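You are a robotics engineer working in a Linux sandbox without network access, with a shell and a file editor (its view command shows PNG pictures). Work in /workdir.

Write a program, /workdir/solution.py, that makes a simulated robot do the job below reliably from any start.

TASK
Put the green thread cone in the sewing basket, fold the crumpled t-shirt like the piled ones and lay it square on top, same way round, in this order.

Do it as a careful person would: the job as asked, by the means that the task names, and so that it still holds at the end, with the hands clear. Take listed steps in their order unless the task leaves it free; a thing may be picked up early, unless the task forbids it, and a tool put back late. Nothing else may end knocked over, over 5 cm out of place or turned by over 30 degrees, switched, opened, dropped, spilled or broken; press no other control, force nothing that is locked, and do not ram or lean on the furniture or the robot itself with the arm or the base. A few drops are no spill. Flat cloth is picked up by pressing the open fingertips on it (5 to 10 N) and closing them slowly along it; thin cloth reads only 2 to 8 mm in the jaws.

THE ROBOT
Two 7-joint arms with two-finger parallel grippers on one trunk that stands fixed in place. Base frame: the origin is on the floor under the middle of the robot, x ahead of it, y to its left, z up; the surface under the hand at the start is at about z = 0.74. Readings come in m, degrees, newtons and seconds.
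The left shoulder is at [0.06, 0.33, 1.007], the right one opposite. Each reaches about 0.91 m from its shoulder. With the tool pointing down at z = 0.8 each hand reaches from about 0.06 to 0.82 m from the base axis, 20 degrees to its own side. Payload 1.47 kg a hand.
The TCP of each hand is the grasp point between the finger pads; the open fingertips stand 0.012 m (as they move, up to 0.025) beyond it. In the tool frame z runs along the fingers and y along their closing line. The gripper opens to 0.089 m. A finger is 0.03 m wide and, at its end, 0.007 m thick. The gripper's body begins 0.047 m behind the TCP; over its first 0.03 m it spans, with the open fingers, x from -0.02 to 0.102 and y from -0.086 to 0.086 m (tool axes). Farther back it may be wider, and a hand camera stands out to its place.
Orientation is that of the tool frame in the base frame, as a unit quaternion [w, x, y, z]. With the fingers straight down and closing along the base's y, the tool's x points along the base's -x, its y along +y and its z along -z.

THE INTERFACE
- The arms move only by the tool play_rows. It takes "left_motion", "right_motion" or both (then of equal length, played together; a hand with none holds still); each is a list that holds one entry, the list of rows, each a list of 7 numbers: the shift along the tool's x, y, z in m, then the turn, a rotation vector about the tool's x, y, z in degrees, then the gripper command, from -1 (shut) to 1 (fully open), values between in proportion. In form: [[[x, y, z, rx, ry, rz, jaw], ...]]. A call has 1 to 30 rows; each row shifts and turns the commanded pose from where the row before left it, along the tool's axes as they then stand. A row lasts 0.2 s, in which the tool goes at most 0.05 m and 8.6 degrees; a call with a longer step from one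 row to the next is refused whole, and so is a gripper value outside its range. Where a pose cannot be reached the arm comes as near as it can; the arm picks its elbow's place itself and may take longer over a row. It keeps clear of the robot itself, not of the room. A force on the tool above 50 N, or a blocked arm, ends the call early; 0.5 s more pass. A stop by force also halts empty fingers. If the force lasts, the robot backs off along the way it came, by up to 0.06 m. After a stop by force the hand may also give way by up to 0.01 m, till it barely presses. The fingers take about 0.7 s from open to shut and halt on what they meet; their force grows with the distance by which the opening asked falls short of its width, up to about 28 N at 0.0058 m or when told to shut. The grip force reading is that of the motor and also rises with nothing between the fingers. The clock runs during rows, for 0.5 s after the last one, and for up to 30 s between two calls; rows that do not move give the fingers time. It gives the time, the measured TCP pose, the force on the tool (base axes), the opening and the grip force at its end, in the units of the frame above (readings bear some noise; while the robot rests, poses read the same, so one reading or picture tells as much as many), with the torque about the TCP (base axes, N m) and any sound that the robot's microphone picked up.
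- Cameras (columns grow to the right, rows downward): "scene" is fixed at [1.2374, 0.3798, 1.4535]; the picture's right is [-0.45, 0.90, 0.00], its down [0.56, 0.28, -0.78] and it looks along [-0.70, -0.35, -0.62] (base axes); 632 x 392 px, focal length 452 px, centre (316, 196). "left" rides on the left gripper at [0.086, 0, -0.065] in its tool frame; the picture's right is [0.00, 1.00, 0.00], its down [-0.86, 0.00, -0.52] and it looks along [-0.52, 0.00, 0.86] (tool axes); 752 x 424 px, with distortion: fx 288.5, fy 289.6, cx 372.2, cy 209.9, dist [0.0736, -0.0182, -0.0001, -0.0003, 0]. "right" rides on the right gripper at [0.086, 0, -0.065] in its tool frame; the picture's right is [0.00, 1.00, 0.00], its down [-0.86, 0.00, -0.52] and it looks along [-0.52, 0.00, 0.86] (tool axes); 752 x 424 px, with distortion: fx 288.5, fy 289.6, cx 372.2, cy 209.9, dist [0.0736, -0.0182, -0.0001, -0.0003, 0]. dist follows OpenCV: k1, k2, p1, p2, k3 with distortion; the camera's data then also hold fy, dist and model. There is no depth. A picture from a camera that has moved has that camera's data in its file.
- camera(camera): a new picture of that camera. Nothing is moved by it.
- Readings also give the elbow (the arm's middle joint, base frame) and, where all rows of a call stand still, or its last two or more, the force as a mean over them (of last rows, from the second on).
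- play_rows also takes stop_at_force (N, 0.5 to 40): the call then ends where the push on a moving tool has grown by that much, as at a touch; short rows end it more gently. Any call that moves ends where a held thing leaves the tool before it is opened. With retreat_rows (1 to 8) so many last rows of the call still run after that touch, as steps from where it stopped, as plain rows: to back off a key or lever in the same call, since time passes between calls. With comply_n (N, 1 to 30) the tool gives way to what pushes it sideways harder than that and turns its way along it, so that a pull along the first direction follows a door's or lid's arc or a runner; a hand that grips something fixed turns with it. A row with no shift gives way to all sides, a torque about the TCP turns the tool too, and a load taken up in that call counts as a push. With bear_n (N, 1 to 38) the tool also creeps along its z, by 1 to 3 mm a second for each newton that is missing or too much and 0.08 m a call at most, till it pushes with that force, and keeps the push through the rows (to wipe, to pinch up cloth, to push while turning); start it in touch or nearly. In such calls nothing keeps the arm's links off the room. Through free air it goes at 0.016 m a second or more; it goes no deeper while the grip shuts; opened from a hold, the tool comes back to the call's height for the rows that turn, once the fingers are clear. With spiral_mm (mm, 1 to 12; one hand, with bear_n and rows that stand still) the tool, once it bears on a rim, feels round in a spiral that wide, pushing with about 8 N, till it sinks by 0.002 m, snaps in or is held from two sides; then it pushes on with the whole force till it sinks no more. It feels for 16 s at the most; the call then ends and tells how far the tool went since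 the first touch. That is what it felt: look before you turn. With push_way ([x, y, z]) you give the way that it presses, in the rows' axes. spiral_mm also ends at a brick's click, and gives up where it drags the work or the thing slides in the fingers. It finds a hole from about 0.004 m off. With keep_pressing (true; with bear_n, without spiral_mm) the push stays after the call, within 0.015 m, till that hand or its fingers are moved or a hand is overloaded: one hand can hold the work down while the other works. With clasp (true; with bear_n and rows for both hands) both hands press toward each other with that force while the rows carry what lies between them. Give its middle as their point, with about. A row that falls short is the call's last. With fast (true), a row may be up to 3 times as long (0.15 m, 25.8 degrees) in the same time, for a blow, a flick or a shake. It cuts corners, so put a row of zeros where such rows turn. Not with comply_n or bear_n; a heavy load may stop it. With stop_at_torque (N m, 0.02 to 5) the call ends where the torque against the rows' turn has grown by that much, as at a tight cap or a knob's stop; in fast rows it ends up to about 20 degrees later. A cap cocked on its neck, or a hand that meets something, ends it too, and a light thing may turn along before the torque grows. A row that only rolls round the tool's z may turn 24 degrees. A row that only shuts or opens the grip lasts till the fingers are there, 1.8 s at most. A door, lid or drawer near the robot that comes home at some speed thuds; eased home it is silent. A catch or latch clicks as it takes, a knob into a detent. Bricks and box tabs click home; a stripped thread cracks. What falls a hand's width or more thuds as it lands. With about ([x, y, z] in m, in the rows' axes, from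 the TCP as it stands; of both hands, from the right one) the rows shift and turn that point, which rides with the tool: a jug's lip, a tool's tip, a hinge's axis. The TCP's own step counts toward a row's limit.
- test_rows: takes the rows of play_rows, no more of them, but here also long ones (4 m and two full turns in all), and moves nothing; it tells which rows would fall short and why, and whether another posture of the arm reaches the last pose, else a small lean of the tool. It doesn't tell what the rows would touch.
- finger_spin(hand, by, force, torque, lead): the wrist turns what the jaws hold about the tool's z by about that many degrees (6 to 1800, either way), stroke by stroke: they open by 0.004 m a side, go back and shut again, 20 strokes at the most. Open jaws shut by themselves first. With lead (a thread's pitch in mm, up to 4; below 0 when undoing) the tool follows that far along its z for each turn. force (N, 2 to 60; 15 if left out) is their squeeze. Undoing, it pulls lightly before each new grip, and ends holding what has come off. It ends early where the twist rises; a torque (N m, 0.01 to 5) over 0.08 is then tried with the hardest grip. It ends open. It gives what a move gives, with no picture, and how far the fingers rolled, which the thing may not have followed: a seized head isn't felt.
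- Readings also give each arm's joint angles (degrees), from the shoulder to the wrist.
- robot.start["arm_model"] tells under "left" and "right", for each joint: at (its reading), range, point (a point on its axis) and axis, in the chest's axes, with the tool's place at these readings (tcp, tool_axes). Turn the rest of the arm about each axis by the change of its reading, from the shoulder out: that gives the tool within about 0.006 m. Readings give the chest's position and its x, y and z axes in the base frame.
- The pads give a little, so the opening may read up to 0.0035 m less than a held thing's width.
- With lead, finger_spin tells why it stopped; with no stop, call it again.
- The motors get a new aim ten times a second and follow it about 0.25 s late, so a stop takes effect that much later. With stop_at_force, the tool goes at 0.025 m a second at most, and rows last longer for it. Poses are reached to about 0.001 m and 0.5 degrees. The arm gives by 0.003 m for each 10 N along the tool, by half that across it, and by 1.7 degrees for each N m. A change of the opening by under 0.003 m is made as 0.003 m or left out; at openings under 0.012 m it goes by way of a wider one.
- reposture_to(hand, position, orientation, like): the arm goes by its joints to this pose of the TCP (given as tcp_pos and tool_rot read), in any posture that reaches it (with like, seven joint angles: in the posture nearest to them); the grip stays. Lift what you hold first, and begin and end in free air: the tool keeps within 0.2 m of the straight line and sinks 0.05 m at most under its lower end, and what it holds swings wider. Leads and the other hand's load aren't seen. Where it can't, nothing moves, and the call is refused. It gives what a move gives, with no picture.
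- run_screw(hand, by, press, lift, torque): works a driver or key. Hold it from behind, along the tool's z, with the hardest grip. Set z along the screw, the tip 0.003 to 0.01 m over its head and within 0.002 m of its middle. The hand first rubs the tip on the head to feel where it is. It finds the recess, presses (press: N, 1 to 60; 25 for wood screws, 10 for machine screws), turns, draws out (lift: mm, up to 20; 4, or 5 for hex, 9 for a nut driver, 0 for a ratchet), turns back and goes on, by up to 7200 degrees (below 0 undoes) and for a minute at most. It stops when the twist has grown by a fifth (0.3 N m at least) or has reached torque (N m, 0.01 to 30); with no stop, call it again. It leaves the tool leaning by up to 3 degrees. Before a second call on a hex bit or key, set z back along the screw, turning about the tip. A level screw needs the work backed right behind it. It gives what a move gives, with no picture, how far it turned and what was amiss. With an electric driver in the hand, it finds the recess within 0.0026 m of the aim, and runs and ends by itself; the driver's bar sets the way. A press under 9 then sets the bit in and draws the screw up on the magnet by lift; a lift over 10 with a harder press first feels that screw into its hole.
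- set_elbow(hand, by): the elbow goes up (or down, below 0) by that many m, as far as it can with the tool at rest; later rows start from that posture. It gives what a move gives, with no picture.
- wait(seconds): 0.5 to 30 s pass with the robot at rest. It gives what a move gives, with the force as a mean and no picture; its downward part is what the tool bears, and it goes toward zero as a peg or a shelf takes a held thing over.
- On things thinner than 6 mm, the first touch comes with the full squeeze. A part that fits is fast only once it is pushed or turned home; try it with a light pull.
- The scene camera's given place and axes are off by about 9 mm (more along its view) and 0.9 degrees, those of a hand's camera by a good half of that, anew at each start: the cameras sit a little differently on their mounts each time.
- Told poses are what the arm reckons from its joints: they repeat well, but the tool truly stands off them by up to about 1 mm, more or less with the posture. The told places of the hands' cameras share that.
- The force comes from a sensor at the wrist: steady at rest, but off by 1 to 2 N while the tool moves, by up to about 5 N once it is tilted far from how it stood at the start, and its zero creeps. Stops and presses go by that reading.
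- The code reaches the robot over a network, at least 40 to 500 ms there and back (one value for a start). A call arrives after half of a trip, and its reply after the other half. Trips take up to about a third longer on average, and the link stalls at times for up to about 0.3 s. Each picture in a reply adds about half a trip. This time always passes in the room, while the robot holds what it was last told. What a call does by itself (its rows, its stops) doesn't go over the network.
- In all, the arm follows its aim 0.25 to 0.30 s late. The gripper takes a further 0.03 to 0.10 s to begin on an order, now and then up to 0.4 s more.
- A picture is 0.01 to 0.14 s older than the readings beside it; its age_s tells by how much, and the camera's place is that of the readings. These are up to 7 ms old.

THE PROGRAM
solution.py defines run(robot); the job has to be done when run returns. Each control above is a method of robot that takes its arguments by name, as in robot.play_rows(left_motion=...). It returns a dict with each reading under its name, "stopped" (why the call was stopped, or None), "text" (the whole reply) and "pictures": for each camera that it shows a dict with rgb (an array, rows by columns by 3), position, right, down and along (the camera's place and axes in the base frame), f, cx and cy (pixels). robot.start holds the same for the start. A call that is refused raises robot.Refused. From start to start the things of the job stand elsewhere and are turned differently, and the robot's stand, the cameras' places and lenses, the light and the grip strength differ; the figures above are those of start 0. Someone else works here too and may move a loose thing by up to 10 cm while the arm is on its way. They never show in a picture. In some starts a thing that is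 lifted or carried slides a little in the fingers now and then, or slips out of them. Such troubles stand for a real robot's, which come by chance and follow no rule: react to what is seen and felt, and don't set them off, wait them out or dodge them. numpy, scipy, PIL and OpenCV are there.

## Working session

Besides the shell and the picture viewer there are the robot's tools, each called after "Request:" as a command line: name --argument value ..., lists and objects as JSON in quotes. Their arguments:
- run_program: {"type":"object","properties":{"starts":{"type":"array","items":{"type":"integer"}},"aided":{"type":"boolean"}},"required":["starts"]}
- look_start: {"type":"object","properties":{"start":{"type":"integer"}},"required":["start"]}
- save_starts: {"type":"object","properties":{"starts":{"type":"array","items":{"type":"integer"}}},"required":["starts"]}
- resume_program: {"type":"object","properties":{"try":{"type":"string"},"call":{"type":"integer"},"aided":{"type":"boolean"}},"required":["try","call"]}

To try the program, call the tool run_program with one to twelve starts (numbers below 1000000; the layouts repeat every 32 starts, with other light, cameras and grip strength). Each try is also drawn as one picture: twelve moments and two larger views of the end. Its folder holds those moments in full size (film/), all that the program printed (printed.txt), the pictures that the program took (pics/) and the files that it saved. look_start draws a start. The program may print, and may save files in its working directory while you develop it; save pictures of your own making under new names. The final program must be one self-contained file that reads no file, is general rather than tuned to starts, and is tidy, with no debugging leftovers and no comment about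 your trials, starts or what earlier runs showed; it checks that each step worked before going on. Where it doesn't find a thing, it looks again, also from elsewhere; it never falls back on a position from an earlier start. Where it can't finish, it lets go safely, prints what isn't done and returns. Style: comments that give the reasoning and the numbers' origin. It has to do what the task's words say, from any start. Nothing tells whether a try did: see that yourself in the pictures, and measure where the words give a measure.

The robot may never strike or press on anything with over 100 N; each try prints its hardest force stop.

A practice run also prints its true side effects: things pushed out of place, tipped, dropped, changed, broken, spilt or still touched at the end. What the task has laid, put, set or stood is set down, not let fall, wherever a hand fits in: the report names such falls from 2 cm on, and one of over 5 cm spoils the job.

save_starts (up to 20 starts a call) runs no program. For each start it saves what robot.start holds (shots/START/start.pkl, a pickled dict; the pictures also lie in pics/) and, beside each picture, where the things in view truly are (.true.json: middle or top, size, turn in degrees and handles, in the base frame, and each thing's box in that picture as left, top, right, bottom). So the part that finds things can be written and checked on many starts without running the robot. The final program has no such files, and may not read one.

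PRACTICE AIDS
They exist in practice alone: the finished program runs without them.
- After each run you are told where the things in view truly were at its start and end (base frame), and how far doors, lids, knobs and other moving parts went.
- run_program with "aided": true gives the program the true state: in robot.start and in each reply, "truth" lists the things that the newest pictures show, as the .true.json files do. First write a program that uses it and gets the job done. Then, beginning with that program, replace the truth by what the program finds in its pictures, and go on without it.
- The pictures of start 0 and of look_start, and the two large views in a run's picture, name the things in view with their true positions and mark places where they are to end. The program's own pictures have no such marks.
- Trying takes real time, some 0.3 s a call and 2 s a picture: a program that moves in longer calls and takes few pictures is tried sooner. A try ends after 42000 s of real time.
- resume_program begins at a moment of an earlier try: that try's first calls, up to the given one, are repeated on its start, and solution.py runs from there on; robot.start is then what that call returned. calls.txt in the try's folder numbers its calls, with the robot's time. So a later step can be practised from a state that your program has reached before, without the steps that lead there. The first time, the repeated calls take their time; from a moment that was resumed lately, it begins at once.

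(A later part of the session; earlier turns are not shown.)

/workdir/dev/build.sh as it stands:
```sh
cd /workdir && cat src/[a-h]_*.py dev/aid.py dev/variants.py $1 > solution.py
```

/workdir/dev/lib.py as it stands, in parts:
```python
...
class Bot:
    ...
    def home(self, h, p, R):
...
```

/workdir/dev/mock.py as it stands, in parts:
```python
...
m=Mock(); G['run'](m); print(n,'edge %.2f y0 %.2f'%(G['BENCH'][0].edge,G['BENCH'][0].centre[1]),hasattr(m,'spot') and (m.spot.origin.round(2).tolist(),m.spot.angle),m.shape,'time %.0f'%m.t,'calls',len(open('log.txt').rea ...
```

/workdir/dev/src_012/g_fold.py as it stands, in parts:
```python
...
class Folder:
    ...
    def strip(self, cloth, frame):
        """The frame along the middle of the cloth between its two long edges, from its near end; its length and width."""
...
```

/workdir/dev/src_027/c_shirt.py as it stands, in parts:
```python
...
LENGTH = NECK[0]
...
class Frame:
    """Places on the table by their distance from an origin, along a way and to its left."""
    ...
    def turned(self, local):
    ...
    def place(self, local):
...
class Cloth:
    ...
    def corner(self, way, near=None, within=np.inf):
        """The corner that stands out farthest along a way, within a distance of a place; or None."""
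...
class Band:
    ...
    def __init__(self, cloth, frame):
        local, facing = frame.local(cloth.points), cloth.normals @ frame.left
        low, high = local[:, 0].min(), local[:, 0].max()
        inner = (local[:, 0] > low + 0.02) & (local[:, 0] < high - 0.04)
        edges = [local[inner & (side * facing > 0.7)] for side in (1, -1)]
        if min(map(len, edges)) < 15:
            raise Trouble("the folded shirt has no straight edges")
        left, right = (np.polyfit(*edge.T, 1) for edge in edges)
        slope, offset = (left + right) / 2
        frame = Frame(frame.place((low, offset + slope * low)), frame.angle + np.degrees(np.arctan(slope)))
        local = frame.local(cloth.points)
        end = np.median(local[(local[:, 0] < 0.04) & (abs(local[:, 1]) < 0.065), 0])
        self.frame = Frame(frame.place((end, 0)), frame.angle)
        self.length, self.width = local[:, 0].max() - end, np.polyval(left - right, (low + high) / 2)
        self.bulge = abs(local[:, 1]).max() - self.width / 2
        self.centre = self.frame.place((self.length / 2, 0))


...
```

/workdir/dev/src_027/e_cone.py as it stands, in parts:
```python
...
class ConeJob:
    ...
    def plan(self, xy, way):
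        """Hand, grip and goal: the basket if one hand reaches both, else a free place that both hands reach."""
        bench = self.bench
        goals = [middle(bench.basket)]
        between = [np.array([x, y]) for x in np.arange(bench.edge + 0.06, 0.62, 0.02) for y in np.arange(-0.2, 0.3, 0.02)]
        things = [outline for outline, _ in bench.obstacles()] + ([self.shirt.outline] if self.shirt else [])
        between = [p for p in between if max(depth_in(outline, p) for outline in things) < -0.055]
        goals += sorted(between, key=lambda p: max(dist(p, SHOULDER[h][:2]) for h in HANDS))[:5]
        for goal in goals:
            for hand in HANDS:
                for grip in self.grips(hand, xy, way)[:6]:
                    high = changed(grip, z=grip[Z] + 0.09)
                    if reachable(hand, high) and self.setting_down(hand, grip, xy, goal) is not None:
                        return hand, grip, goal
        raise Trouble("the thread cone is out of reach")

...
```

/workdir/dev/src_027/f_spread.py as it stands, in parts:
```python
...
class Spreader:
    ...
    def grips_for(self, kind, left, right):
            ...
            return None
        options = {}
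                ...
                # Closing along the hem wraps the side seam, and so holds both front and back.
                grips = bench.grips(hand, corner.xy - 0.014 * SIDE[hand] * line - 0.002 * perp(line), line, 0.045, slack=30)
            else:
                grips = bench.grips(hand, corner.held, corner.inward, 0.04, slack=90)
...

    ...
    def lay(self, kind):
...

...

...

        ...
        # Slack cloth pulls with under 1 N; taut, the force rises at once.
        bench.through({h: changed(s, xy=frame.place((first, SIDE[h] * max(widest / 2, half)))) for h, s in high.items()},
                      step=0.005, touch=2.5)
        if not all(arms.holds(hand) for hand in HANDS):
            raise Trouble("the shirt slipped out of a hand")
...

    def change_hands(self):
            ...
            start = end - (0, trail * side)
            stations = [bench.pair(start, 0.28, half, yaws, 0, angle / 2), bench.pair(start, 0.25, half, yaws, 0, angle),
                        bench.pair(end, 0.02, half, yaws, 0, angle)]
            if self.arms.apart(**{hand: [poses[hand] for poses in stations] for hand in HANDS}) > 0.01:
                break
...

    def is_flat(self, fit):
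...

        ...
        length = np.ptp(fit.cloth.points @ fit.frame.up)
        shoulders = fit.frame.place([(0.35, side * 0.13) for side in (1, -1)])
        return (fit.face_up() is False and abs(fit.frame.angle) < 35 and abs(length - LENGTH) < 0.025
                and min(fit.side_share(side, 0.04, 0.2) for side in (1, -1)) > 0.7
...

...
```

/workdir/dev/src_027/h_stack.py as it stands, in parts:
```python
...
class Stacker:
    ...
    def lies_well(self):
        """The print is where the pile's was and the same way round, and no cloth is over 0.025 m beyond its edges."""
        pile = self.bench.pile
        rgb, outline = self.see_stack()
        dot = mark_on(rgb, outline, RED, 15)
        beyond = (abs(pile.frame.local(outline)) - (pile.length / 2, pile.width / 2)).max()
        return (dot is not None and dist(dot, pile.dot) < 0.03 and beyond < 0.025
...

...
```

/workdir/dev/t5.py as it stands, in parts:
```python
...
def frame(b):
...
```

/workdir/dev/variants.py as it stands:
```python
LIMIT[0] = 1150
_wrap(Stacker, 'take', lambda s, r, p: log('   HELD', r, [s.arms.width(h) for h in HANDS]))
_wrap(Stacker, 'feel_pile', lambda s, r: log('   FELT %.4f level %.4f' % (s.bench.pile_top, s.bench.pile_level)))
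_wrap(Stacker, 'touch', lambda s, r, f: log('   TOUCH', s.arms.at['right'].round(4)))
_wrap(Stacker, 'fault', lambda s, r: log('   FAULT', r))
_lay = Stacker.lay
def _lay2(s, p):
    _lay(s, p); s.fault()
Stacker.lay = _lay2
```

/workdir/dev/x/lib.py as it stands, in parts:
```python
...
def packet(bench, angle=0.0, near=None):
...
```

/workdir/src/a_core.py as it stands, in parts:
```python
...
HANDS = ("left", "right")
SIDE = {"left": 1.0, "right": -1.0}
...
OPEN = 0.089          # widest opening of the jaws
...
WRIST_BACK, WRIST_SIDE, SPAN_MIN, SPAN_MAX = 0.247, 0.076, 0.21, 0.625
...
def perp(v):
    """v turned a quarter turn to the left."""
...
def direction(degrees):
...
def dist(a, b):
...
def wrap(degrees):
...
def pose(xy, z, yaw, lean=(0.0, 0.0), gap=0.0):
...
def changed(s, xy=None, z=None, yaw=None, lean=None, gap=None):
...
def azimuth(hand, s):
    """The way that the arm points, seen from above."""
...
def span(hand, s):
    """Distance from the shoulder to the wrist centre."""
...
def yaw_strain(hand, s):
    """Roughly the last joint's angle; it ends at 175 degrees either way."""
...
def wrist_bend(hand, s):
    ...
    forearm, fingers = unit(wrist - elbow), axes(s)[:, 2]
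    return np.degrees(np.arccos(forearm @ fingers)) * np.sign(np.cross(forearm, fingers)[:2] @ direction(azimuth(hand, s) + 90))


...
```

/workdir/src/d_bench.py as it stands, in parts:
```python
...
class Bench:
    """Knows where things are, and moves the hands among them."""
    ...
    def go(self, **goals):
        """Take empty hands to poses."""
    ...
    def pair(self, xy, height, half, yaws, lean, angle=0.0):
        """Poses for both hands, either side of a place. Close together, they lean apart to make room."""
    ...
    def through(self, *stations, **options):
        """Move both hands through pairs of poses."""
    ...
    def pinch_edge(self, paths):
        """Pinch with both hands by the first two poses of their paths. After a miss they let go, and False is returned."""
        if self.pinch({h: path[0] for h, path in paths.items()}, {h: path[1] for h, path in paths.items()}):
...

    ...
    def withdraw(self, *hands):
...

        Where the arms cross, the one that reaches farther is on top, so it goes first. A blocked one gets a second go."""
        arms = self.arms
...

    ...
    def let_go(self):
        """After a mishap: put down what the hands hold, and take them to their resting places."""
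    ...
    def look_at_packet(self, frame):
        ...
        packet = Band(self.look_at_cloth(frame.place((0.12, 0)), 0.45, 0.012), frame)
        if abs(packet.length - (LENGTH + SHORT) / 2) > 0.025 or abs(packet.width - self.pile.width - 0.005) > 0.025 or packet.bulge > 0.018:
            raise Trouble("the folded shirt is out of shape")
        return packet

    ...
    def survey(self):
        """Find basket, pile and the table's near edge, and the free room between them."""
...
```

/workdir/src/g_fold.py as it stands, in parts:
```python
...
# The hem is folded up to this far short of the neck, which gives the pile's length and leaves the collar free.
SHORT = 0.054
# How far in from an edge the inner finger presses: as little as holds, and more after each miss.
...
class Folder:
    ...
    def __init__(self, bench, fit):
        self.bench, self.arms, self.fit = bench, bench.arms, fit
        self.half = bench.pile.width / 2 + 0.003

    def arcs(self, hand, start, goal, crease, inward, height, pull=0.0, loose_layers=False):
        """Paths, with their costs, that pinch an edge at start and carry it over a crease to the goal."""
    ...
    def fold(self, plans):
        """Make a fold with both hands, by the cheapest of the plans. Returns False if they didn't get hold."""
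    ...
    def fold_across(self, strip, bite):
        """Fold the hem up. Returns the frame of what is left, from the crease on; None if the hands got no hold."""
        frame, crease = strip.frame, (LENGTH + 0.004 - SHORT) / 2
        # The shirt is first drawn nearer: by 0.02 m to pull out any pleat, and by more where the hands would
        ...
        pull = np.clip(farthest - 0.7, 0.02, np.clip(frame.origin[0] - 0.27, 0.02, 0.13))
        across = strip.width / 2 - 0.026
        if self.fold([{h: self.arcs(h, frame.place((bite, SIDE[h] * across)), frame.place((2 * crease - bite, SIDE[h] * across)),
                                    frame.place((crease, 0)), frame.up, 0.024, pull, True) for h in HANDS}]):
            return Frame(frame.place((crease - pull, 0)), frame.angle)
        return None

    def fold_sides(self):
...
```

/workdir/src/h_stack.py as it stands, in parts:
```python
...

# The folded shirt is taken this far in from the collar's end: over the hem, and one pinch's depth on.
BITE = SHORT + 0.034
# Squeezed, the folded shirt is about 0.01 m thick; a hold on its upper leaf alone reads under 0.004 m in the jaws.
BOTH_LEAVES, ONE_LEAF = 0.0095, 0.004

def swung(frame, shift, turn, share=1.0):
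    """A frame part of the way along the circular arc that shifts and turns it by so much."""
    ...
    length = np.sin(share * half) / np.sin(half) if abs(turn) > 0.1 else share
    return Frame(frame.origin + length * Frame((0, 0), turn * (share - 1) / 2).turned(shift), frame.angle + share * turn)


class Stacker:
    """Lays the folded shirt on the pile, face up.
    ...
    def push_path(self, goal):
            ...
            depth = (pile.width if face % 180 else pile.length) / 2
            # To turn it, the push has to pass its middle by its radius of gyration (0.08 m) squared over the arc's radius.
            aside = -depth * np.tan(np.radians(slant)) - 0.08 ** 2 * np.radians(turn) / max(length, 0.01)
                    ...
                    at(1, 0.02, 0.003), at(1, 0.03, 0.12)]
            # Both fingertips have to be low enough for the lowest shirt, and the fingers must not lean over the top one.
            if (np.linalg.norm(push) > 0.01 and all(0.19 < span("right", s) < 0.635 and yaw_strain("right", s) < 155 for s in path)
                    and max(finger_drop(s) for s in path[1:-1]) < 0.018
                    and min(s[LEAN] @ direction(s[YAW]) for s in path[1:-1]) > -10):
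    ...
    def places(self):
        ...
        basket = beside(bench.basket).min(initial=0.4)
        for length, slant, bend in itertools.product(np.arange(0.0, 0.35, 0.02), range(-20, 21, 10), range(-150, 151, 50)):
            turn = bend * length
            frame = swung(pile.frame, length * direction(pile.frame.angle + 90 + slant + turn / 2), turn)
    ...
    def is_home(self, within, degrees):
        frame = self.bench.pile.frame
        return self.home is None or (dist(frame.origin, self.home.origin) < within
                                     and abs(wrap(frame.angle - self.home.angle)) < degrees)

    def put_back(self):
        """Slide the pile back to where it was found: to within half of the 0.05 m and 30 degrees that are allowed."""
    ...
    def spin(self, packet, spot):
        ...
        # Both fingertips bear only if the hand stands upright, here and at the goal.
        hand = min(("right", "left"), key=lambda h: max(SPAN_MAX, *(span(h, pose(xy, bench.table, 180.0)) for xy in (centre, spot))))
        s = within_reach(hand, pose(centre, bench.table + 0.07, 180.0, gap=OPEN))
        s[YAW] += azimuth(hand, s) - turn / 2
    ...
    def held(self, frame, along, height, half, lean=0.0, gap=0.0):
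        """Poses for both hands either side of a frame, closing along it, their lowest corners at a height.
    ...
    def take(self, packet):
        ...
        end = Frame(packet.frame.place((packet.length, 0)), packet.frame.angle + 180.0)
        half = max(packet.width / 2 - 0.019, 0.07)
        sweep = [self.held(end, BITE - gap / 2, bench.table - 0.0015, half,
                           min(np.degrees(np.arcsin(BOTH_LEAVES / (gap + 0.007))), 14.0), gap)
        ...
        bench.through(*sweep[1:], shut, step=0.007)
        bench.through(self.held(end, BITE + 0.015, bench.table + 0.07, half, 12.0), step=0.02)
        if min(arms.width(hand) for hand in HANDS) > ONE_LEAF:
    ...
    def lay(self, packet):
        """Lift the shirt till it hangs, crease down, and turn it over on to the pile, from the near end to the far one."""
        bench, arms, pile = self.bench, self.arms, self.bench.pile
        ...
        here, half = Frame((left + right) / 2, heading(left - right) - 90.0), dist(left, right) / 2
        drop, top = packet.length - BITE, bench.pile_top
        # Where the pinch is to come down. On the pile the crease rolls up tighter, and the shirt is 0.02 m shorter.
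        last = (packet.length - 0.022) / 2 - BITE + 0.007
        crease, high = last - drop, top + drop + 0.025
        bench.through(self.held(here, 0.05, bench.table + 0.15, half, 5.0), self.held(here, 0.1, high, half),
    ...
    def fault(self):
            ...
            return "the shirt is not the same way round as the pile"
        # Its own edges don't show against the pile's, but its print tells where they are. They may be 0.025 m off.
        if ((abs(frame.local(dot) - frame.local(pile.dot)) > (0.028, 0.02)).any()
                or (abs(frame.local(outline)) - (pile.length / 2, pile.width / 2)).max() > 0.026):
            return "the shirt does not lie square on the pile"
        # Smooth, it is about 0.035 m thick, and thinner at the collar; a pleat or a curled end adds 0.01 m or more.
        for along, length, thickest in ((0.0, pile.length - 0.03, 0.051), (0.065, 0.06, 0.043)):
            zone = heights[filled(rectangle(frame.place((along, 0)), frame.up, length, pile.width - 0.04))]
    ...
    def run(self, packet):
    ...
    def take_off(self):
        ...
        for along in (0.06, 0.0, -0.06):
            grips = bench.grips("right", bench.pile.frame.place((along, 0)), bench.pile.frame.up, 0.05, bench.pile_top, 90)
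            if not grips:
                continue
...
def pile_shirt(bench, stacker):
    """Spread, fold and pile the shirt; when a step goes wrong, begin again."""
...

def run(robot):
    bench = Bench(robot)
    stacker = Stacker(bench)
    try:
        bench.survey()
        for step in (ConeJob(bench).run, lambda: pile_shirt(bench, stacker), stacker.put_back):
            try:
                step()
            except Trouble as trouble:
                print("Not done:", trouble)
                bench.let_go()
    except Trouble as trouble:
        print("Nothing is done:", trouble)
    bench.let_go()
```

```bash
cd /workdir; rm -rf dev/src_028; cp -r src dev/src_028; python3 - <<'E'
import re
def sub(f,a,b,n=1):
    s=open(f).read(); assert s.count(a)==n,(f,a,s.count(a)); open(f,'w').write(s.replace(a,b))
h='src/h_stack.py'; g='src/g_fold.py'; f='src/f_spread.py'; d='src/d_bench.py'; c='src/c_shirt.py'
sub(h,'''# The folded shirt is taken this far in from the collar's end: over the hem, and one pinch's depth on.
BITE = SHORT + 0.034
''','')
sub(h,'''def swung(frame''','''def bite_on(packet):
    """How far in from the collar's end the folded shirt is taken: a jaw's opening, and at least 0.028 m over the hem."""
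    return np.clip(2 * packet.length - LENGTH + 0.028, OPEN - 0.001, 0.108)


def swung(frame''')
sub(h,'''        half = max(packet.width / 2 - 0.019, 0.07)
        sweep = [self.held(end, BITE - gap / 2,''','''        half, bite = max(packet.width / 2 - 0.019, 0.07), bite_on(packet)
        sweep = [self.held(end, bite - gap / 2,''')
sub(h,'self.held(end, BITE + 0.015,','self.held(end, bite + 0.015,')
sub(h,'''        drop, top = packet.length - BITE, bench.pile_top
''','''        drop, top = packet.length - bite_on(packet), bench.pile_top
''')
sub(h,'''        last = (packet.length - 0.022) / 2 - BITE + 0.007
''','''        last = (packet.length - 0.022) / 2 - bite_on(packet) + 0.007
''')
sub(h,'''        # Its own edges don't show against the pile's, but its print tells where they are. They may be 0.025 m off.
        if ((abs(frame.local(dot) - frame.local(pile.dot)) > (0.028, 0.02)).any()
                or (abs(frame.local(outline)) - (pile.length / 2, pile.width / 2)).max() > 0.026):
            return "the shirt does not lie square on the pile"
        # Smooth, it is about 0.035 m thick, and thinner at the collar; a pleat or a curled end adds 0.01 m or more.
        for along, length, thickest in ((0.0, pile.length - 0.03, 0.051), (0.065, 0.06, 0.043)):''',
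'''        # Edges that lie within the pile's don't show, but the print tells where they are. They may be 0.025 m off.
        if (abs(frame.local(dot) - frame.local(pile.dot)) > (0.028, 0.02)).any():
            return "the shirt does not lie square on the pile"
        # The same 0.025 m hold for edges and size, and the outline reads 0.003 m wide at each edge. The crease
        # is laid down on the pile's edge, so what shows beyond that is a loose end, and may be 0.015 m at most.
        local, half = frame.local(outline), np.array([pile.length, pile.width]) / 2
        (collar, left), (crease, right) = local.max(0) - half, -local.min(0) - half
        if collar > 0.026 or crease > 0.018 or max(left, right) > 0.022 or left + right > 0.03:
            return "the shirt stands out over the pile"
        # Smooth, it is about 0.035 m thick, and thinner at the collar; a pleat or a curled end adds 0.01 m or more.
        for along, length, thickest in ((0.0, pile.length - 0.03, 0.045), (0.065, 0.06, 0.043)):''')
sub(h,'''        frame = self.bench.pile.frame
        return self.home is None or (dist(frame.origin, self.home.origin) < within
                                     and abs(wrap(frame.angle - self.home.angle)) < degrees)
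''','''        pile = self.bench.pile
        return self.home is None or (dist(pile.centre, self.home.origin) < within
                                     and abs(wrap(pile.frame.angle - self.home.angle)) < degrees)
''')
s=open(h).read(); s=s[:s.index('def run(robot):')]+'''def run(robot):
    bench = Bench(robot)
    stacker = Stacker(bench)
    to_do = ["put the cone in the basket", "fold the shirt and lay it on the pile"]
    try:
        bench.survey()
        ConeJob(bench).run()
        del to_do[0]
        pile_shirt(bench, stacker)
    except Trouble as trouble:
        print("Not done: %s (%s)." % ("; ".join(to_do), trouble))
        bench.let_go()
    try:
        stacker.put_back()
    except Trouble as trouble:
        print("Not done: slide the pile back (%s)." % trouble)
    bench.let_go()
'''; open(h,'w').write(s)
sub(g,'SHORT = 0.054','SHORT = 0.052')
sub(g,'self.half = bench.pile.width / 2 + 0.003','self.half = bench.pile.width / 2 + 0.001')
sub(g,'(LENGTH + 0.004 - SHORT) / 2','(max(strip.length, LENGTH) - SHORT) / 2')
sub(f,'''        shoulders = fit.frame.place([(0.35, side * 0.13) for side in (1, -1)])
''','''        # 0.13 m out, the shoulder seam lies 0.39 m from the hem; a pleat draws it in by 0.02 m or more.
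        shoulders = fit.frame.place([(0.372, side * 0.13) for side in (1, -1)])
''')
sub(c,'''        end = np.median(local[(local[:, 0] < 0.04) & (abs(local[:, 1]) < 0.065), 0])
''','''        along = local[abs(local[:, 1]) < 0.065, 0]
        end = np.median(along[along < along.min() + 0.04])
''')
E
awk 'length>120 {print FILENAME": "FNR": "length}' src/*.py; python3 -m pyflakes --version 2>/dev/null
```

```text
src/a_core.py: 188: 128
src/d_bench.py: 198: 123
src/d_bench.py: 219: 122
src/d_bench.py: 328: 140
src/e_cone.py: 62: 122
src/f_spread.py: 95: 124
src/f_spread.py: 152: 121
src/f_spread.py: 173: 121
src/g_fold.py: 100: 129
src/h_stack.py: 10: 121
src/h_stack.py: 18: 121
src/h_stack.py: 54: 123
src/h_stack.py: 68: 121
src/h_stack.py: 69: 131
src/h_stack.py: 108: 123
src/h_stack.py: 170: 133
src/h_stack.py: 216: 123
src/h_stack.py: 341: 123
```

```bash
cd /workdir; python3 - <<'E'
def sub(f,a,b,n=1):
    s=open(f).read(); assert s.count(a)==n,(f,a,s.count(a)); open(f,'w').write(s.replace(a,b))
h='src/h_stack.py'; g='src/g_fold.py'; f='src/f_spread.py'; d='src/d_bench.py'; c='src/c_shirt.py'; a='src/a_core.py'; e='src/e_cone.py'
sub(a,'''    return np.degrees(np.arccos(forearm @ fingers)) * np.sign(np.cross(forearm, fingers)[:2] @ direction(azimuth(hand, s) + 90))
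''','''    downward = np.sign(np.cross(forearm, fingers)[:2] @ direction(azimuth(hand, s) + 90))
    return downward * np.degrees(np.arccos(np.clip(forearm @ fingers, -1, 1)))
''')
sub(d,'"""Pinch with both hands by the first two poses of their paths. After a miss they let go, and False is returned."""',
      '"""Pinch with both hands by the first two poses of their paths. After a miss, let go and return False."""')
sub(d,'Where the arms cross, the one that reaches farther is on top, so it goes first. A blocked one gets a second go."""',
      'Where they cross, the arm that reaches farther is on top, so it goes first. A blocked one gets a second go."""')
sub(d,'''        if abs(packet.length - (LENGTH + SHORT) / 2) > 0.025 or abs(packet.width - self.pile.width - 0.005) > 0.025 or packet.bulge > 0.018:
''','''        if (abs(packet.length - (LENGTH + SHORT) / 2) > 0.022 or abs(packet.width - self.pile.width) > 0.025
                or packet.bulge > 0.018):
''')
sub(e,'''        between = [np.array([x, y]) for x in np.arange(bench.edge + 0.06, 0.62, 0.02) for y in np.arange(-0.2, 0.3, 0.02)]
''','''        between = [np.array([x, y]) for x in np.arange(bench.edge + 0.06, 0.62, 0.02)
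                   for y in np.arange(-0.2, 0.3, 0.02)]
''')
sub(f,'''                grips = bench.grips(hand, corner.xy - 0.014 * SIDE[hand] * line - 0.002 * perp(line), line, 0.045, slack=30)
''','''                on_seam = corner.xy - 0.014 * SIDE[hand] * line - 0.002 * perp(line)
                grips = bench.grips(hand, on_seam, line, 0.045, slack=30)
''')
sub(f,'''        bench.through({h: changed(s, xy=frame.place((first, SIDE[h] * max(widest / 2, half)))) for h, s in high.items()},
                      step=0.005, touch=2.5)
''','''        wide = {h: changed(s, xy=frame.place((first, SIDE[h] * max(widest / 2, half)))) for h, s in high.items()}
        bench.through(wide, step=0.005, touch=2.5)
''')
sub(f,'''            stations = [bench.pair(start, 0.28, half, yaws, 0, angle / 2), bench.pair(start, 0.25, half, yaws, 0, angle),
                        bench.pair(end, 0.02, half, yaws, 0, angle)]
''','''            stations = [bench.pair(xy, height, half, yaws, 0, turn)
                        for xy, height, turn in ((start, 0.28, angle / 2), (start, 0.25, angle), (end, 0.02, angle))]
''')
sub(g,'''        across = strip.width / 2 - 0.026
        if self.fold([{h: self.arcs(h, frame.place((bite, SIDE[h] * across)), frame.place((2 * crease - bite, SIDE[h] * across)),
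                                    frame.place((crease, 0)), frame.up, 0.024, pull, True) for h in HANDS}]):
            return Frame(frame.place((crease - pull, 0)), frame.angle)
        return None
''','''        plan = {}
        for hand in HANDS:
            across = SIDE[hand] * (strip.width / 2 - 0.026)
            start, goal = frame.place([(bite, across), (2 * crease - bite, across)])
            plan[hand] = self.arcs(hand, start, goal, frame.place((crease, 0)), frame.up, 0.024, pull, True)
        return Frame(frame.place((crease - pull, 0)), frame.angle) if self.fold([plan]) else None
''')
sub(h,'"""How far in from the collar\'s end the folded shirt is taken: a jaw\'s opening, and at least 0.028 m over the hem."""',
      '"""How far in from the collar\'s end the folded shirt is taken: the jaws\' opening, or 0.028 m over the hem."""')
sub(h,'''    return Frame(frame.origin + length * Frame((0, 0), turn * (share - 1) / 2).turned(shift), frame.angle + share * turn)
''','''    chord = length * Frame((0, 0), turn * (share - 1) / 2).turned(shift)
    return Frame(frame.origin + chord, frame.angle + share * turn)
''')
sub(h,"# To turn it, the push has to pass its middle by its radius of gyration (0.08 m) squared over the arc's radius.",
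      "# To turn it, the push passes its middle by its radius of gyration (0.08 m) squared over the arc's radius.")
sub(h,'''            # Both fingertips have to be low enough for the lowest shirt, and the fingers must not lean over the top one.
            if (np.linalg.norm(push) > 0.01 and all(0.19 < span("right", s) < 0.635 and yaw_strain("right", s) < 155 for s in path)
''','''            # Both fingertips have to be low enough for the lowest shirt, and must not lean over the top one.
            if (np.linalg.norm(push) > 0.01
                    and all(0.19 < span("right", s) < 0.635 and yaw_strain("right", s) < 155 for s in path)
''')
sub(h,'''        for length, slant, bend in itertools.product(np.arange(0.0, 0.35, 0.02), range(-20, 21, 10), range(-150, 151, 50)):
''','''        pushes = itertools.product(np.arange(0.0, 0.35, 0.02), range(-20, 21, 10), range(-150, 151, 50))
        for length, slant, bend in pushes:
''')
sub(h,'''        hand = min(("right", "left"), key=lambda h: max(SPAN_MAX, *(span(h, pose(xy, bench.table, 180.0)) for xy in (centre, spot))))
''','''        upright = [pose(xy, bench.table, 180.0) for xy in (centre, spot)]
        hand = min(("right", "left"), key=lambda h: max(SPAN_MAX, *(span(h, s) for s in upright)))
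''')
sub(h,'"""Lift the shirt till it hangs, crease down, and turn it over on to the pile, from the near end to the far one."""',
      '"""Lift the shirt till it hangs, crease down, and turn it over on to the pile, from the near end on."""')
sub(h,'''            grips = bench.grips("right", bench.pile.frame.place((along, 0)), bench.pile.frame.up, 0.05, bench.pile_top, 90)
''','''            frame = bench.pile.frame
            grips = bench.grips("right", frame.place((along, 0)), frame.up, 0.05, bench.pile_top, 90)
''')
sub(h,'''        # The same 0.025 m hold for edges and size, and the outline reads 0.003 m wide at each edge. The crease
        # is laid down on the pile's edge, so what shows beyond that is a loose end, and may be 0.015 m at most.
''','''        # Edges and size may be 0.025 m over the pile's. The crease was laid on the pile's edge, so what shows
        # beyond that is a loose end; it may stick out by 0.015 m. The outline is good to about 0.003 m.
''')
E
awk 'length>120 {print FILENAME": "FNR": "length}' src/*.py; grep -n "packet.width - self.pile.width" src/*.py; sh dev/build.sh; for n in 3 7; do python3 dev/mock.py $n line,sleeves,flatup,inline,sleeves,flat,half,strip,packet,none 2>&1 | tail -4; done
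```

```text
src/d_bench.py:328:        if (abs(packet.length - (LENGTH + SHORT) / 2) > 0.022 or abs(packet.width - self.pile.width) > 0.025
arms 0.006 move through
arms 0.006 move through
Not done: fold the shirt and lay it on the pile (the shirt could not be taken off the pile again).
3 edge 0.29 y0 0.01 ([0.34, -0.0], 0.0) none time 577 calls 344 ['the shirt does not lie smooth run pile_shirt run', 'the shirt could not be taken off the pile again take_off pile_shirt run', 'the shirt could not be taken off the pile again take_off pile_shirt run', 'the shirt could not be taken off the pile again take_off pile_shirt run']
arms 0.006 move through
arms 0.007 move through
Not done: fold the shirt and lay it on the pile (the shirt could not be taken off the pile again).
7 edge 0.20 y0 0.07 ([0.34, 0.0], 0.0) none time 540 calls 325 ['the shirt does not lie smooth run pile_shirt run', 'the shirt could not be taken off the pile again take_off pile_shirt run', 'the shirt could not be taken off the pile again take_off pile_shirt run', 'the shirt could not be taken off the pile again take_off pile_shirt run']
```

```bash
cd /workdir; sed -i 's/LIMIT\[0\] = 1150/LIMIT[0] = 1500/' dev/variants.py; sh dev/build.sh; python3 -c "import ast;ast.parse(open('solution.py').read())"
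```

```text
(no output)
```

Request:
run_program --starts '[64,65,67,68,71,77,80,81,92,95,83,91]'

```text
start 64: the program ran to its end; ended at 518 s after 266 calls; force stops 0; side effects: none; picture: runs/029_start64/film.png
truly, at the start (base frame, m): green thread cone middle [0.522, -0.333, 0.783], turned -23.0 degrees; tee basket top [0.62, 0.317, 0.744], turned -110.0 degrees; yellow t-shirt middle [0.658, -0.097, 0.764], its own corners (two of the hem, then the upper outer ends) [[0.654, -0.067, 0.741], [0.64, -0.088, 0.741], [0.677, -0.148, 0.741], [0.579, -0.073, 0.747]], the middle of its top edge [0.719, -0.103, 0.75], 24% lying open
truly, at the end (base frame, m): green thread cone middle [0.627, 0.319, 0.787], turned 37.0 degrees; tee basket top [0.621, 0.317, 0.744], turned -110.0 degrees; yellow t-shirt middle [0.722, -0.44, 0.795], its own corners (two of the hem, then the upper outer ends) [[0.817, -0.445, 0.794], [0.802, -0.524, 0.792], [0.708, -0.447, 0.787], [0.743, -0.411, 0.792]], the middle of its top edge [0.805, -0.47, 0.812], 26% lying open; sewing basket middle [0.621, 0.317, 0.765], turned -110.0 degrees; folded yellow t-shirt middle [0.72, -0.448, 0.771], turned -111.0 degrees; folded yellow t-shirt middle [0.731, -0.449, 0.75], turned -109.0 degrees

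start 65: the program ran to its end; ended at 567 s after 253 calls; force stops 0; side effects: none; picture: runs/029_start65/film.png
truly, at the start (base frame, m): green thread cone middle [0.283, -0.217, 0.783], turned 83.0 degrees; tee basket top [0.506, 0.405, 0.744], turned -62.0 degrees; yellow t-shirt middle [0.514, 0.039, 0.764], its own corners (two of the hem, then the upper outer ends) [[0.497, 0.065, 0.741], [0.494, 0.039, 0.741], [0.553, 0.001, 0.741], [0.433, 0.026, 0.747]], the middle of its top edge [0.571, 0.061, 0.75], 23% lying open; sewing basket middle [0.506, 0.405, 0.765], turned -62.0 degrees; folded yellow t-shirt middle [0.466, -0.429, 0.771], turned -68.0 degrees; folded yellow t-shirt middle [0.479, -0.431, 0.75], turned -70.0 degrees
truly, at the end (base frame, m): green thread cone middle [0.51, 0.403, 0.787], turned 159.0 degrees; tee basket top [0.507, 0.405, 0.744], turned -62.0 degrees; yellow t-shirt middle [0.457, -0.432, 0.795], its own corners (two of the hem, then the upper outer ends) [[0.517, -0.368, 0.79], [0.539, -0.43, 0.79], [0.486, -0.495, 0.79], [0.462, -0.432, 0.788]], the middle of its top edge [0.555, -0.389, 0.788], 27% lying open; folded yellow t-shirt middle [0.466, -0.429, 0.771], turned -68.0 degrees; sewing basket middle [0.507, 0.405, 0.765], turned -62.0 degrees; folded yellow t-shirt middle [0.479, -0.431, 0.75], turned -70.0 degrees

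start 67: the program ran to its end; ended at 447 s after 248 calls; force stops 0; side effects: none; picture: runs/029_start67/film.png
truly, at the start (base frame, m): green thread cone middle [0.373, -0.266, 0.783], turned 61.0 degrees; tee basket top [0.499, 0.402, 0.744], turned -120.0 degrees; yellow t-shirt middle [0.598, -0.012, 0.764], its own corners (two of the hem, then the upper outer ends) [[0.586, 0.017, 0.741], [0.577, -0.007, 0.741], [0.628, -0.057, 0.741], [0.515, -0.007, 0.747]], the middle of its top edge [0.658, -0.003, 0.75], 23% lying open; sewing basket middle [0.499, 0.402, 0.765], turned -120.0 degrees
truly, at the end (base frame, m): green thread cone middle [0.5, 0.405, 0.787], turned 136.0 degrees; tee basket top [0.5, 0.402, 0.744], turned -120.0 degrees; yellow t-shirt middle [0.663, -0.387, 0.795], its own corners (two of the hem, then the upper outer ends) [[0.761, -0.377, 0.799], [0.733, -0.442, 0.794], [0.657, -0.426, 0.793], [0.691, -0.357, 0.79]], the middle of its top edge [0.766, -0.405, 0.783], 25% lying open; sewing basket middle [0.5, 0.402, 0.765], turned -120.0 degrees; folded yellow t-shirt middle [0.661, -0.386, 0.771], turned -102.0 degrees; folded yellow t-shirt middle [0.67, -0.396, 0.75], turned -104.0 degrees

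start 68: the program ran to its end; ended at 546 s after 322 calls; force stops 0; side effects: none; picture: runs/029_start68/film.png
truly, at the start (base frame, m): green thread cone middle [0.389, -0.327, 0.783], turned -50.0 degrees; tee basket top [0.375, 0.287, 0.744], turned -85.0 degrees; yellow t-shirt middle [0.53, -0.111, 0.764], its own corners (two of the hem, then the upper outer ends) [[0.529, -0.08, 0.741], [0.513, -0.1, 0.741], [0.544, -0.163, 0.741], [0.454, -0.079, 0.747]], the middle of its top edge [0.59, -0.122, 0.75], 23% lying open; sewing basket middle [0.375, 0.287, 0.765], turned -85.0 degrees; folded yellow t-shirt middle [0.565, -0.485, 0.771], turned -92.0 degrees
truly, at the end (base frame, m): green thread cone middle [0.382, 0.291, 0.787], turned -52.0 degrees; tee basket top [0.376, 0.287, 0.744], turned -85.0 degrees; yellow t-shirt middle [0.556, -0.475, 0.795], its own corners (two of the hem, then the upper outer ends) [[0.652, -0.454, 0.784], [0.622, -0.536, 0.791], [0.568, -0.517, 0.795], [0.605, -0.43, 0.801]], the middle of its top edge [0.666, -0.489, 0.783], 27% lying open; sewing basket middle [0.376, 0.287, 0.765], turned -85.0 degrees; folded yellow t-shirt middle [0.554, -0.477, 0.771], turned -94.0 degrees; folded yellow t-shirt middle [0.563, -0.485, 0.75], turned -96.0 degrees

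start 71: the program ran to its end; ended at 974 s after 505 calls; force stops 0; side effects: none; picture: runs/029_start71/film.png
truly, at the start (base frame, m): green thread cone middle [0.243, -0.265, 0.783], turned 101.0 degrees; tee basket top [0.41, 0.446, 0.744], turned -81.0 degrees; yellow t-shirt middle [0.511, 0.043, 0.764], its own corners (two of the hem, then the upper outer ends) [[0.502, 0.072, 0.741], [0.491, 0.049, 0.741], [0.536, -0.005, 0.741], [0.429, 0.055, 0.747]], the middle of its top edge [0.571, 0.046, 0.75], 23% lying open; folded yellow t-shirt middle [0.462, -0.333, 0.771], turned -77.0 degrees; folded yellow t-shirt middle [0.476, -0.331, 0.75], turned -79.0 degrees; sewing basket middle [0.41, 0.446, 0.765], turned -81.0 degrees
truly, at the end (base frame, m): green thread cone middle [0.416, 0.44, 0.787], turned -157.0 degrees; tee basket top [0.41, 0.446, 0.744], turned -81.0 degrees; yellow t-shirt middle [0.479, -0.32, 0.794], its own corners (two of the hem, then the upper outer ends) [[0.576, -0.26, 0.791], [0.567, -0.357, 0.79], [0.486, -0.366, 0.796], [0.484, -0.284, 0.792]], the middle of its top edge [0.588, -0.309, 0.78], 27% lying open; folded yellow t-shirt middle [0.476, -0.327, 0.771], turned -78.0 degrees; sewing basket middle [0.41, 0.446, 0.765], turned -81.0 degrees; folded yellow t-shirt middle [0.489, -0.327, 0.75], turned -81.0 degrees

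start 77: the program ran to its end; ended at 314 s after 251 calls; force stops 0; side effects: none; picture: runs/029_start77/film.png
truly, at the start (base frame, m): green thread cone middle [0.35, -0.145, 0.783], turned 17.0 degrees; tee basket top [0.534, 0.368, 0.744], turned -62.0 degrees; yellow t-shirt middle [0.449, -0.036, 0.764], its own corners (two of the hem, then the upper outer ends) [[0.443, -0.006, 0.741], [0.43, -0.027, 0.741], [0.469, -0.086, 0.741], [0.369, -0.016, 0.747]], the middle of its top edge [0.509, -0.039, 0.75], 24% lying open; sewing basket middle [0.534, 0.368, 0.765], turned -62.0 degrees; folded yellow t-shirt middle [0.549, -0.405, 0.771], turned -112.0 degrees; folded yellow t-shirt middle [0.555, -0.411, 0.75], turned -115.0 degrees
truly, at the end (base frame, m): green thread cone middle [0.35, -0.145, 0.783], turned 17.0 degrees; tee basket top [0.534, 0.368, 0.744], turned -62.0 degrees; yellow t-shirt middle [0.449, -0.036, 0.764], its own corners (two of the hem, then the upper outer ends) [[0.443, -0.006, 0.741], [0.43, -0.027, 0.741], [0.469, -0.086, 0.741], [0.369, -0.016, 0.747]], the middle of its top edge [0.509, -0.039, 0.75], 24% lying open; folded yellow t-shirt middle [0.549, -0.405, 0.771], turned -112.0 degrees; sewing basket middle [0.534, 0.368, 0.765], turned -62.0 degrees; folded yellow t-shirt middle [0.555, -0.411, 0.75], turned -115.0 degrees
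Not done: put the cone in the basket; fold the shirt and lay it on the pile (the thread cone is not in the basket).

start 80: the program ran to its end; ended at 957 s after 463 calls; force stops 0; side effects: none; picture: runs/029_start80/film.png
truly, at the start (base frame, m): green thread cone middle [0.245, -0.208, 0.783], turned -107.0 degrees; tee basket top [0.373, 0.369, 0.744], turned -104.0 degrees; yellow t-shirt middle [0.48, -0.08, 0.764], its own corners (two of the hem, then the upper outer ends) [[0.464, -0.053, 0.741], [0.459, -0.078, 0.741], [0.515, -0.121, 0.741], [0.397, -0.086, 0.747]], the middle of its top edge [0.538, -0.063, 0.75], 23% lying open; sewing basket middle [0.373, 0.369, 0.765], turned -104.0 degrees; folded yellow t-shirt middle [0.334, -0.401, 0.771], turned -92.0 degrees; folded yellow t-shirt middle [0.345, -0.412, 0.75], turned -94.0 degrees
truly, at the end (base frame, m): green thread cone middle [0.376, 0.372, 0.787], turned -33.0 degrees; tee basket top [0.374, 0.369, 0.744], turned -104.0 degrees; yellow t-shirt middle [0.341, -0.396, 0.794], its own corners (two of the hem, then the upper outer ends) [[0.439, -0.363, 0.793], [0.425, -0.439, 0.79], [0.354, -0.44, 0.797], [0.344, -0.366, 0.791]], the middle of its top edge [0.444, -0.41, 0.783], 27% lying open; folded yellow t-shirt middle [0.347, -0.401, 0.771], turned -93.0 degrees; sewing basket middle [0.374, 0.369, 0.765], turned -104.0 degrees; folded yellow t-shirt middle [0.357, -0.413, 0.75], turned -95.0 degrees

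start 81: the program ran to its end; ended at 683 s after 374 calls; force stops 0; side effects: none; picture: runs/029_start81/film.png
truly, at the start (base frame, m): green thread cone middle [0.328, -0.261, 0.783], turned 31.0 degrees; tee basket top [0.437, 0.449, 0.744], turned -110.0 degrees; yellow t-shirt middle [0.501, 0.02, 0.764], its own corners (two of the hem, then the upper outer ends) [[0.484, 0.046, 0.741], [0.481, 0.02, 0.741], [0.54, -0.018, 0.741], [0.42, 0.007, 0.747]], the middle of its top edge [0.558, 0.042, 0.75], 23% lying open; sewing basket middle [0.437, 0.449, 0.765], turned -110.0 degrees; folded yellow t-shirt middle [0.552, -0.363, 0.771], turned -96.0 degrees; folded yellow t-shirt middle [0.561, -0.378, 0.75], turned -99.0 degrees
truly, at the end (base frame, m): green thread cone middle [0.441, 0.448, 0.787], turned 119.0 degrees; tee basket top [0.438, 0.449, 0.744], turned -110.0 degrees; yellow t-shirt middle [0.548, -0.353, 0.793], its own corners (two of the hem, then the upper outer ends) [[0.654, -0.32, 0.791], [0.638, -0.403, 0.793], [0.554, -0.401, 0.797], [0.582, -0.353, 0.801]], the middle of its top edge [0.65, -0.388, 0.796], 27% lying open; sewing basket middle [0.438, 0.449, 0.765], turned -110.0 degrees; folded yellow t-shirt middle [0.545, -0.354, 0.771], turned -100.0 degrees; folded yellow t-shirt middle [0.555, -0.365, 0.75], turned -100.0 degrees

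start 92: the program ran to its end; ended at 478 s after 268 calls; force stops 0; side effects: none; picture: runs/029_start92/film.png
truly, at the start (base frame, m): green thread cone middle [0.335, -0.306, 0.783], turned 168.0 degrees; tee basket top [0.567, 0.34, 0.744], turned -79.0 degrees; yellow t-shirt middle [0.487, -0.114, 0.764], its own corners (two of the hem, then the upper outer ends) [[0.468, -0.09, 0.741], [0.466, -0.115, 0.741], [0.528, -0.15, 0.741], [0.406, -0.132, 0.747]], the middle of its top edge [0.542, -0.09, 0.75], 23% lying open; sewing basket middle [0.567, 0.34, 0.765], turned -79.0 degrees; folded yellow t-shirt middle [0.525, -0.468, 0.771], turned -60.0 degrees
truly, at the end (base frame, m): green thread cone middle [0.574, 0.336, 0.787], turned -118.0 degrees; tee basket top [0.568, 0.34, 0.744], turned -79.0 degrees; yellow t-shirt middle [0.525, -0.46, 0.794], its own corners (two of the hem, then the upper outer ends) [[0.592, -0.375, 0.789], [0.615, -0.44, 0.79], [0.568, -0.502, 0.791], [0.576, -0.438, 0.797]], the middle of its top edge [0.609, -0.423, 0.786], 27% lying open; folded yellow t-shirt middle [0.519, -0.463, 0.771], turned -61.0 degrees; sewing basket middle [0.568, 0.34, 0.765], turned -79.0 degrees

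start 95: the program ran to its end; ended at 734 s after 399 calls; force stops 0; side effects: none; picture: runs/029_start95/film.png
truly, at the start (base frame, m): green thread cone middle [0.426, -0.015, 0.783], turned -172.0 degrees; tee basket top [0.6, 0.54, 0.744], turned -114.0 degrees; yellow t-shirt middle [0.591, 0.101, 0.764], its own corners (two of the hem, then the upper outer ends) [[0.595, 0.131, 0.741], [0.576, 0.115, 0.741], [0.595, 0.046, 0.741], [0.522, 0.146, 0.747]], the middle of its top edge [0.648, 0.078, 0.75], 23% lying open; sewing basket middle [0.6, 0.54, 0.765], turned -114.0 degrees; folded yellow t-shirt middle [0.64, -0.271, 0.771], turned -85.0 degrees; folded yellow t-shirt middle [0.653, -0.275, 0.75], turned -88.0 degrees
truly, at the end (base frame, m): green thread cone middle [0.597, 0.532, 0.787], turned -112.0 degrees; tee basket top [0.601, 0.54, 0.744], turned -114.0 degrees; yellow t-shirt middle [0.633, -0.268, 0.795], its own corners (two of the hem, then the upper outer ends) [[0.723, -0.244, 0.797], [0.703, -0.294, 0.79], [0.645, -0.288, 0.795], [0.65, -0.252, 0.8]], the middle of its top edge [0.74, -0.253, 0.786], 27% lying open; sewing basket middle [0.601, 0.54, 0.765], turned -114.0 degrees; folded yellow t-shirt middle [0.64, -0.271, 0.771], turned -85.0 degrees

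start 83: the program ran to its end; ended at 513 s after 266 calls; force stops 0; side effects: none; picture: runs/029_start83/film.png
truly, at the start (base frame, m): green thread cone middle [0.357, -0.369, 0.783], turned -141.0 degrees; tee basket top [0.522, 0.226, 0.744], turned -80.0 degrees; yellow t-shirt middle [0.552, -0.185, 0.764], its own corners (two of the hem, then the upper outer ends) [[0.557, -0.155, 0.741], [0.537, -0.171, 0.741], [0.555, -0.24, 0.741], [0.483, -0.14, 0.747]], the middle of its top edge [0.608, -0.208, 0.75], 23% lying open; sewing basket middle [0.522, 0.226, 0.765], turned -80.0 degrees; folded yellow t-shirt middle [0.548, -0.544, 0.771], turned -93.0 degrees
truly, at the end (base frame, m): green thread cone middle [0.533, 0.235, 0.787], turned -82.0 degrees; tee basket top [0.523, 0.225, 0.744], turned -80.0 degrees; yellow t-shirt middle [0.54, -0.532, 0.794], its own corners (two of the hem, then the upper outer ends) [[0.618, -0.504, 0.792], [0.621, -0.582, 0.792], [0.567, -0.591, 0.792], [0.558, -0.487, 0.795]], the middle of its top edge [0.643, -0.554, 0.783], 27% lying open; folded yellow t-shirt middle [0.541, -0.537, 0.771], turned -96.0 degrees; sewing basket middle [0.523, 0.225, 0.765], turned -80.0 degrees; folded yellow t-shirt middle [0.551, -0.546, 0.75], turned -98.0 degrees

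start 91: the program ran to its end; ended at 1094 s after 536 calls; force stops 0; side effects: none; picture: runs/029_start91/film.png
truly, at the start (base frame, m): green thread cone middle [0.314, -0.194, 0.783], turned 140.0 degrees; tee basket top [0.45, 0.546, 0.744], turned -90.0 degrees; yellow t-shirt middle [0.504, 0.079, 0.764], its own corners (two of the hem, then the upper outer ends) [[0.501, 0.109, 0.741], [0.486, 0.089, 0.741], [0.52, 0.027, 0.741], [0.426, 0.106, 0.747]], the middle of its top edge [0.564, 0.07, 0.75], 23% lying open; sewing basket middle [0.45, 0.546, 0.765], turned -90.0 degrees; folded yellow t-shirt middle [0.535, -0.22, 0.771], turned -87.0 degrees; folded yellow t-shirt middle [0.547, -0.226, 0.75], turned -90.0 degrees
truly, at the end (base frame, m): green thread cone middle [0.45, 0.543, 0.787], turned -129.0 degrees; tee basket top [0.451, 0.547, 0.744], turned -90.0 degrees; yellow t-shirt middle [0.538, -0.211, 0.793], its own corners (two of the hem, then the upper outer ends) [[0.642, -0.17, 0.792], [0.622, -0.24, 0.792], [0.555, -0.251, 0.789], [0.524, -0.192, 0.787]], the middle of its top edge [0.633, -0.232, 0.791], 27% lying open; sewing basket middle [0.451, 0.547, 0.765], turned -90.0 degrees; folded yellow t-shirt middle [0.545, -0.213, 0.771], turned -92.0 degrees; folded yellow t-shirt middle [0.554, -0.224, 0.75], turned -95.0 degrees
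```

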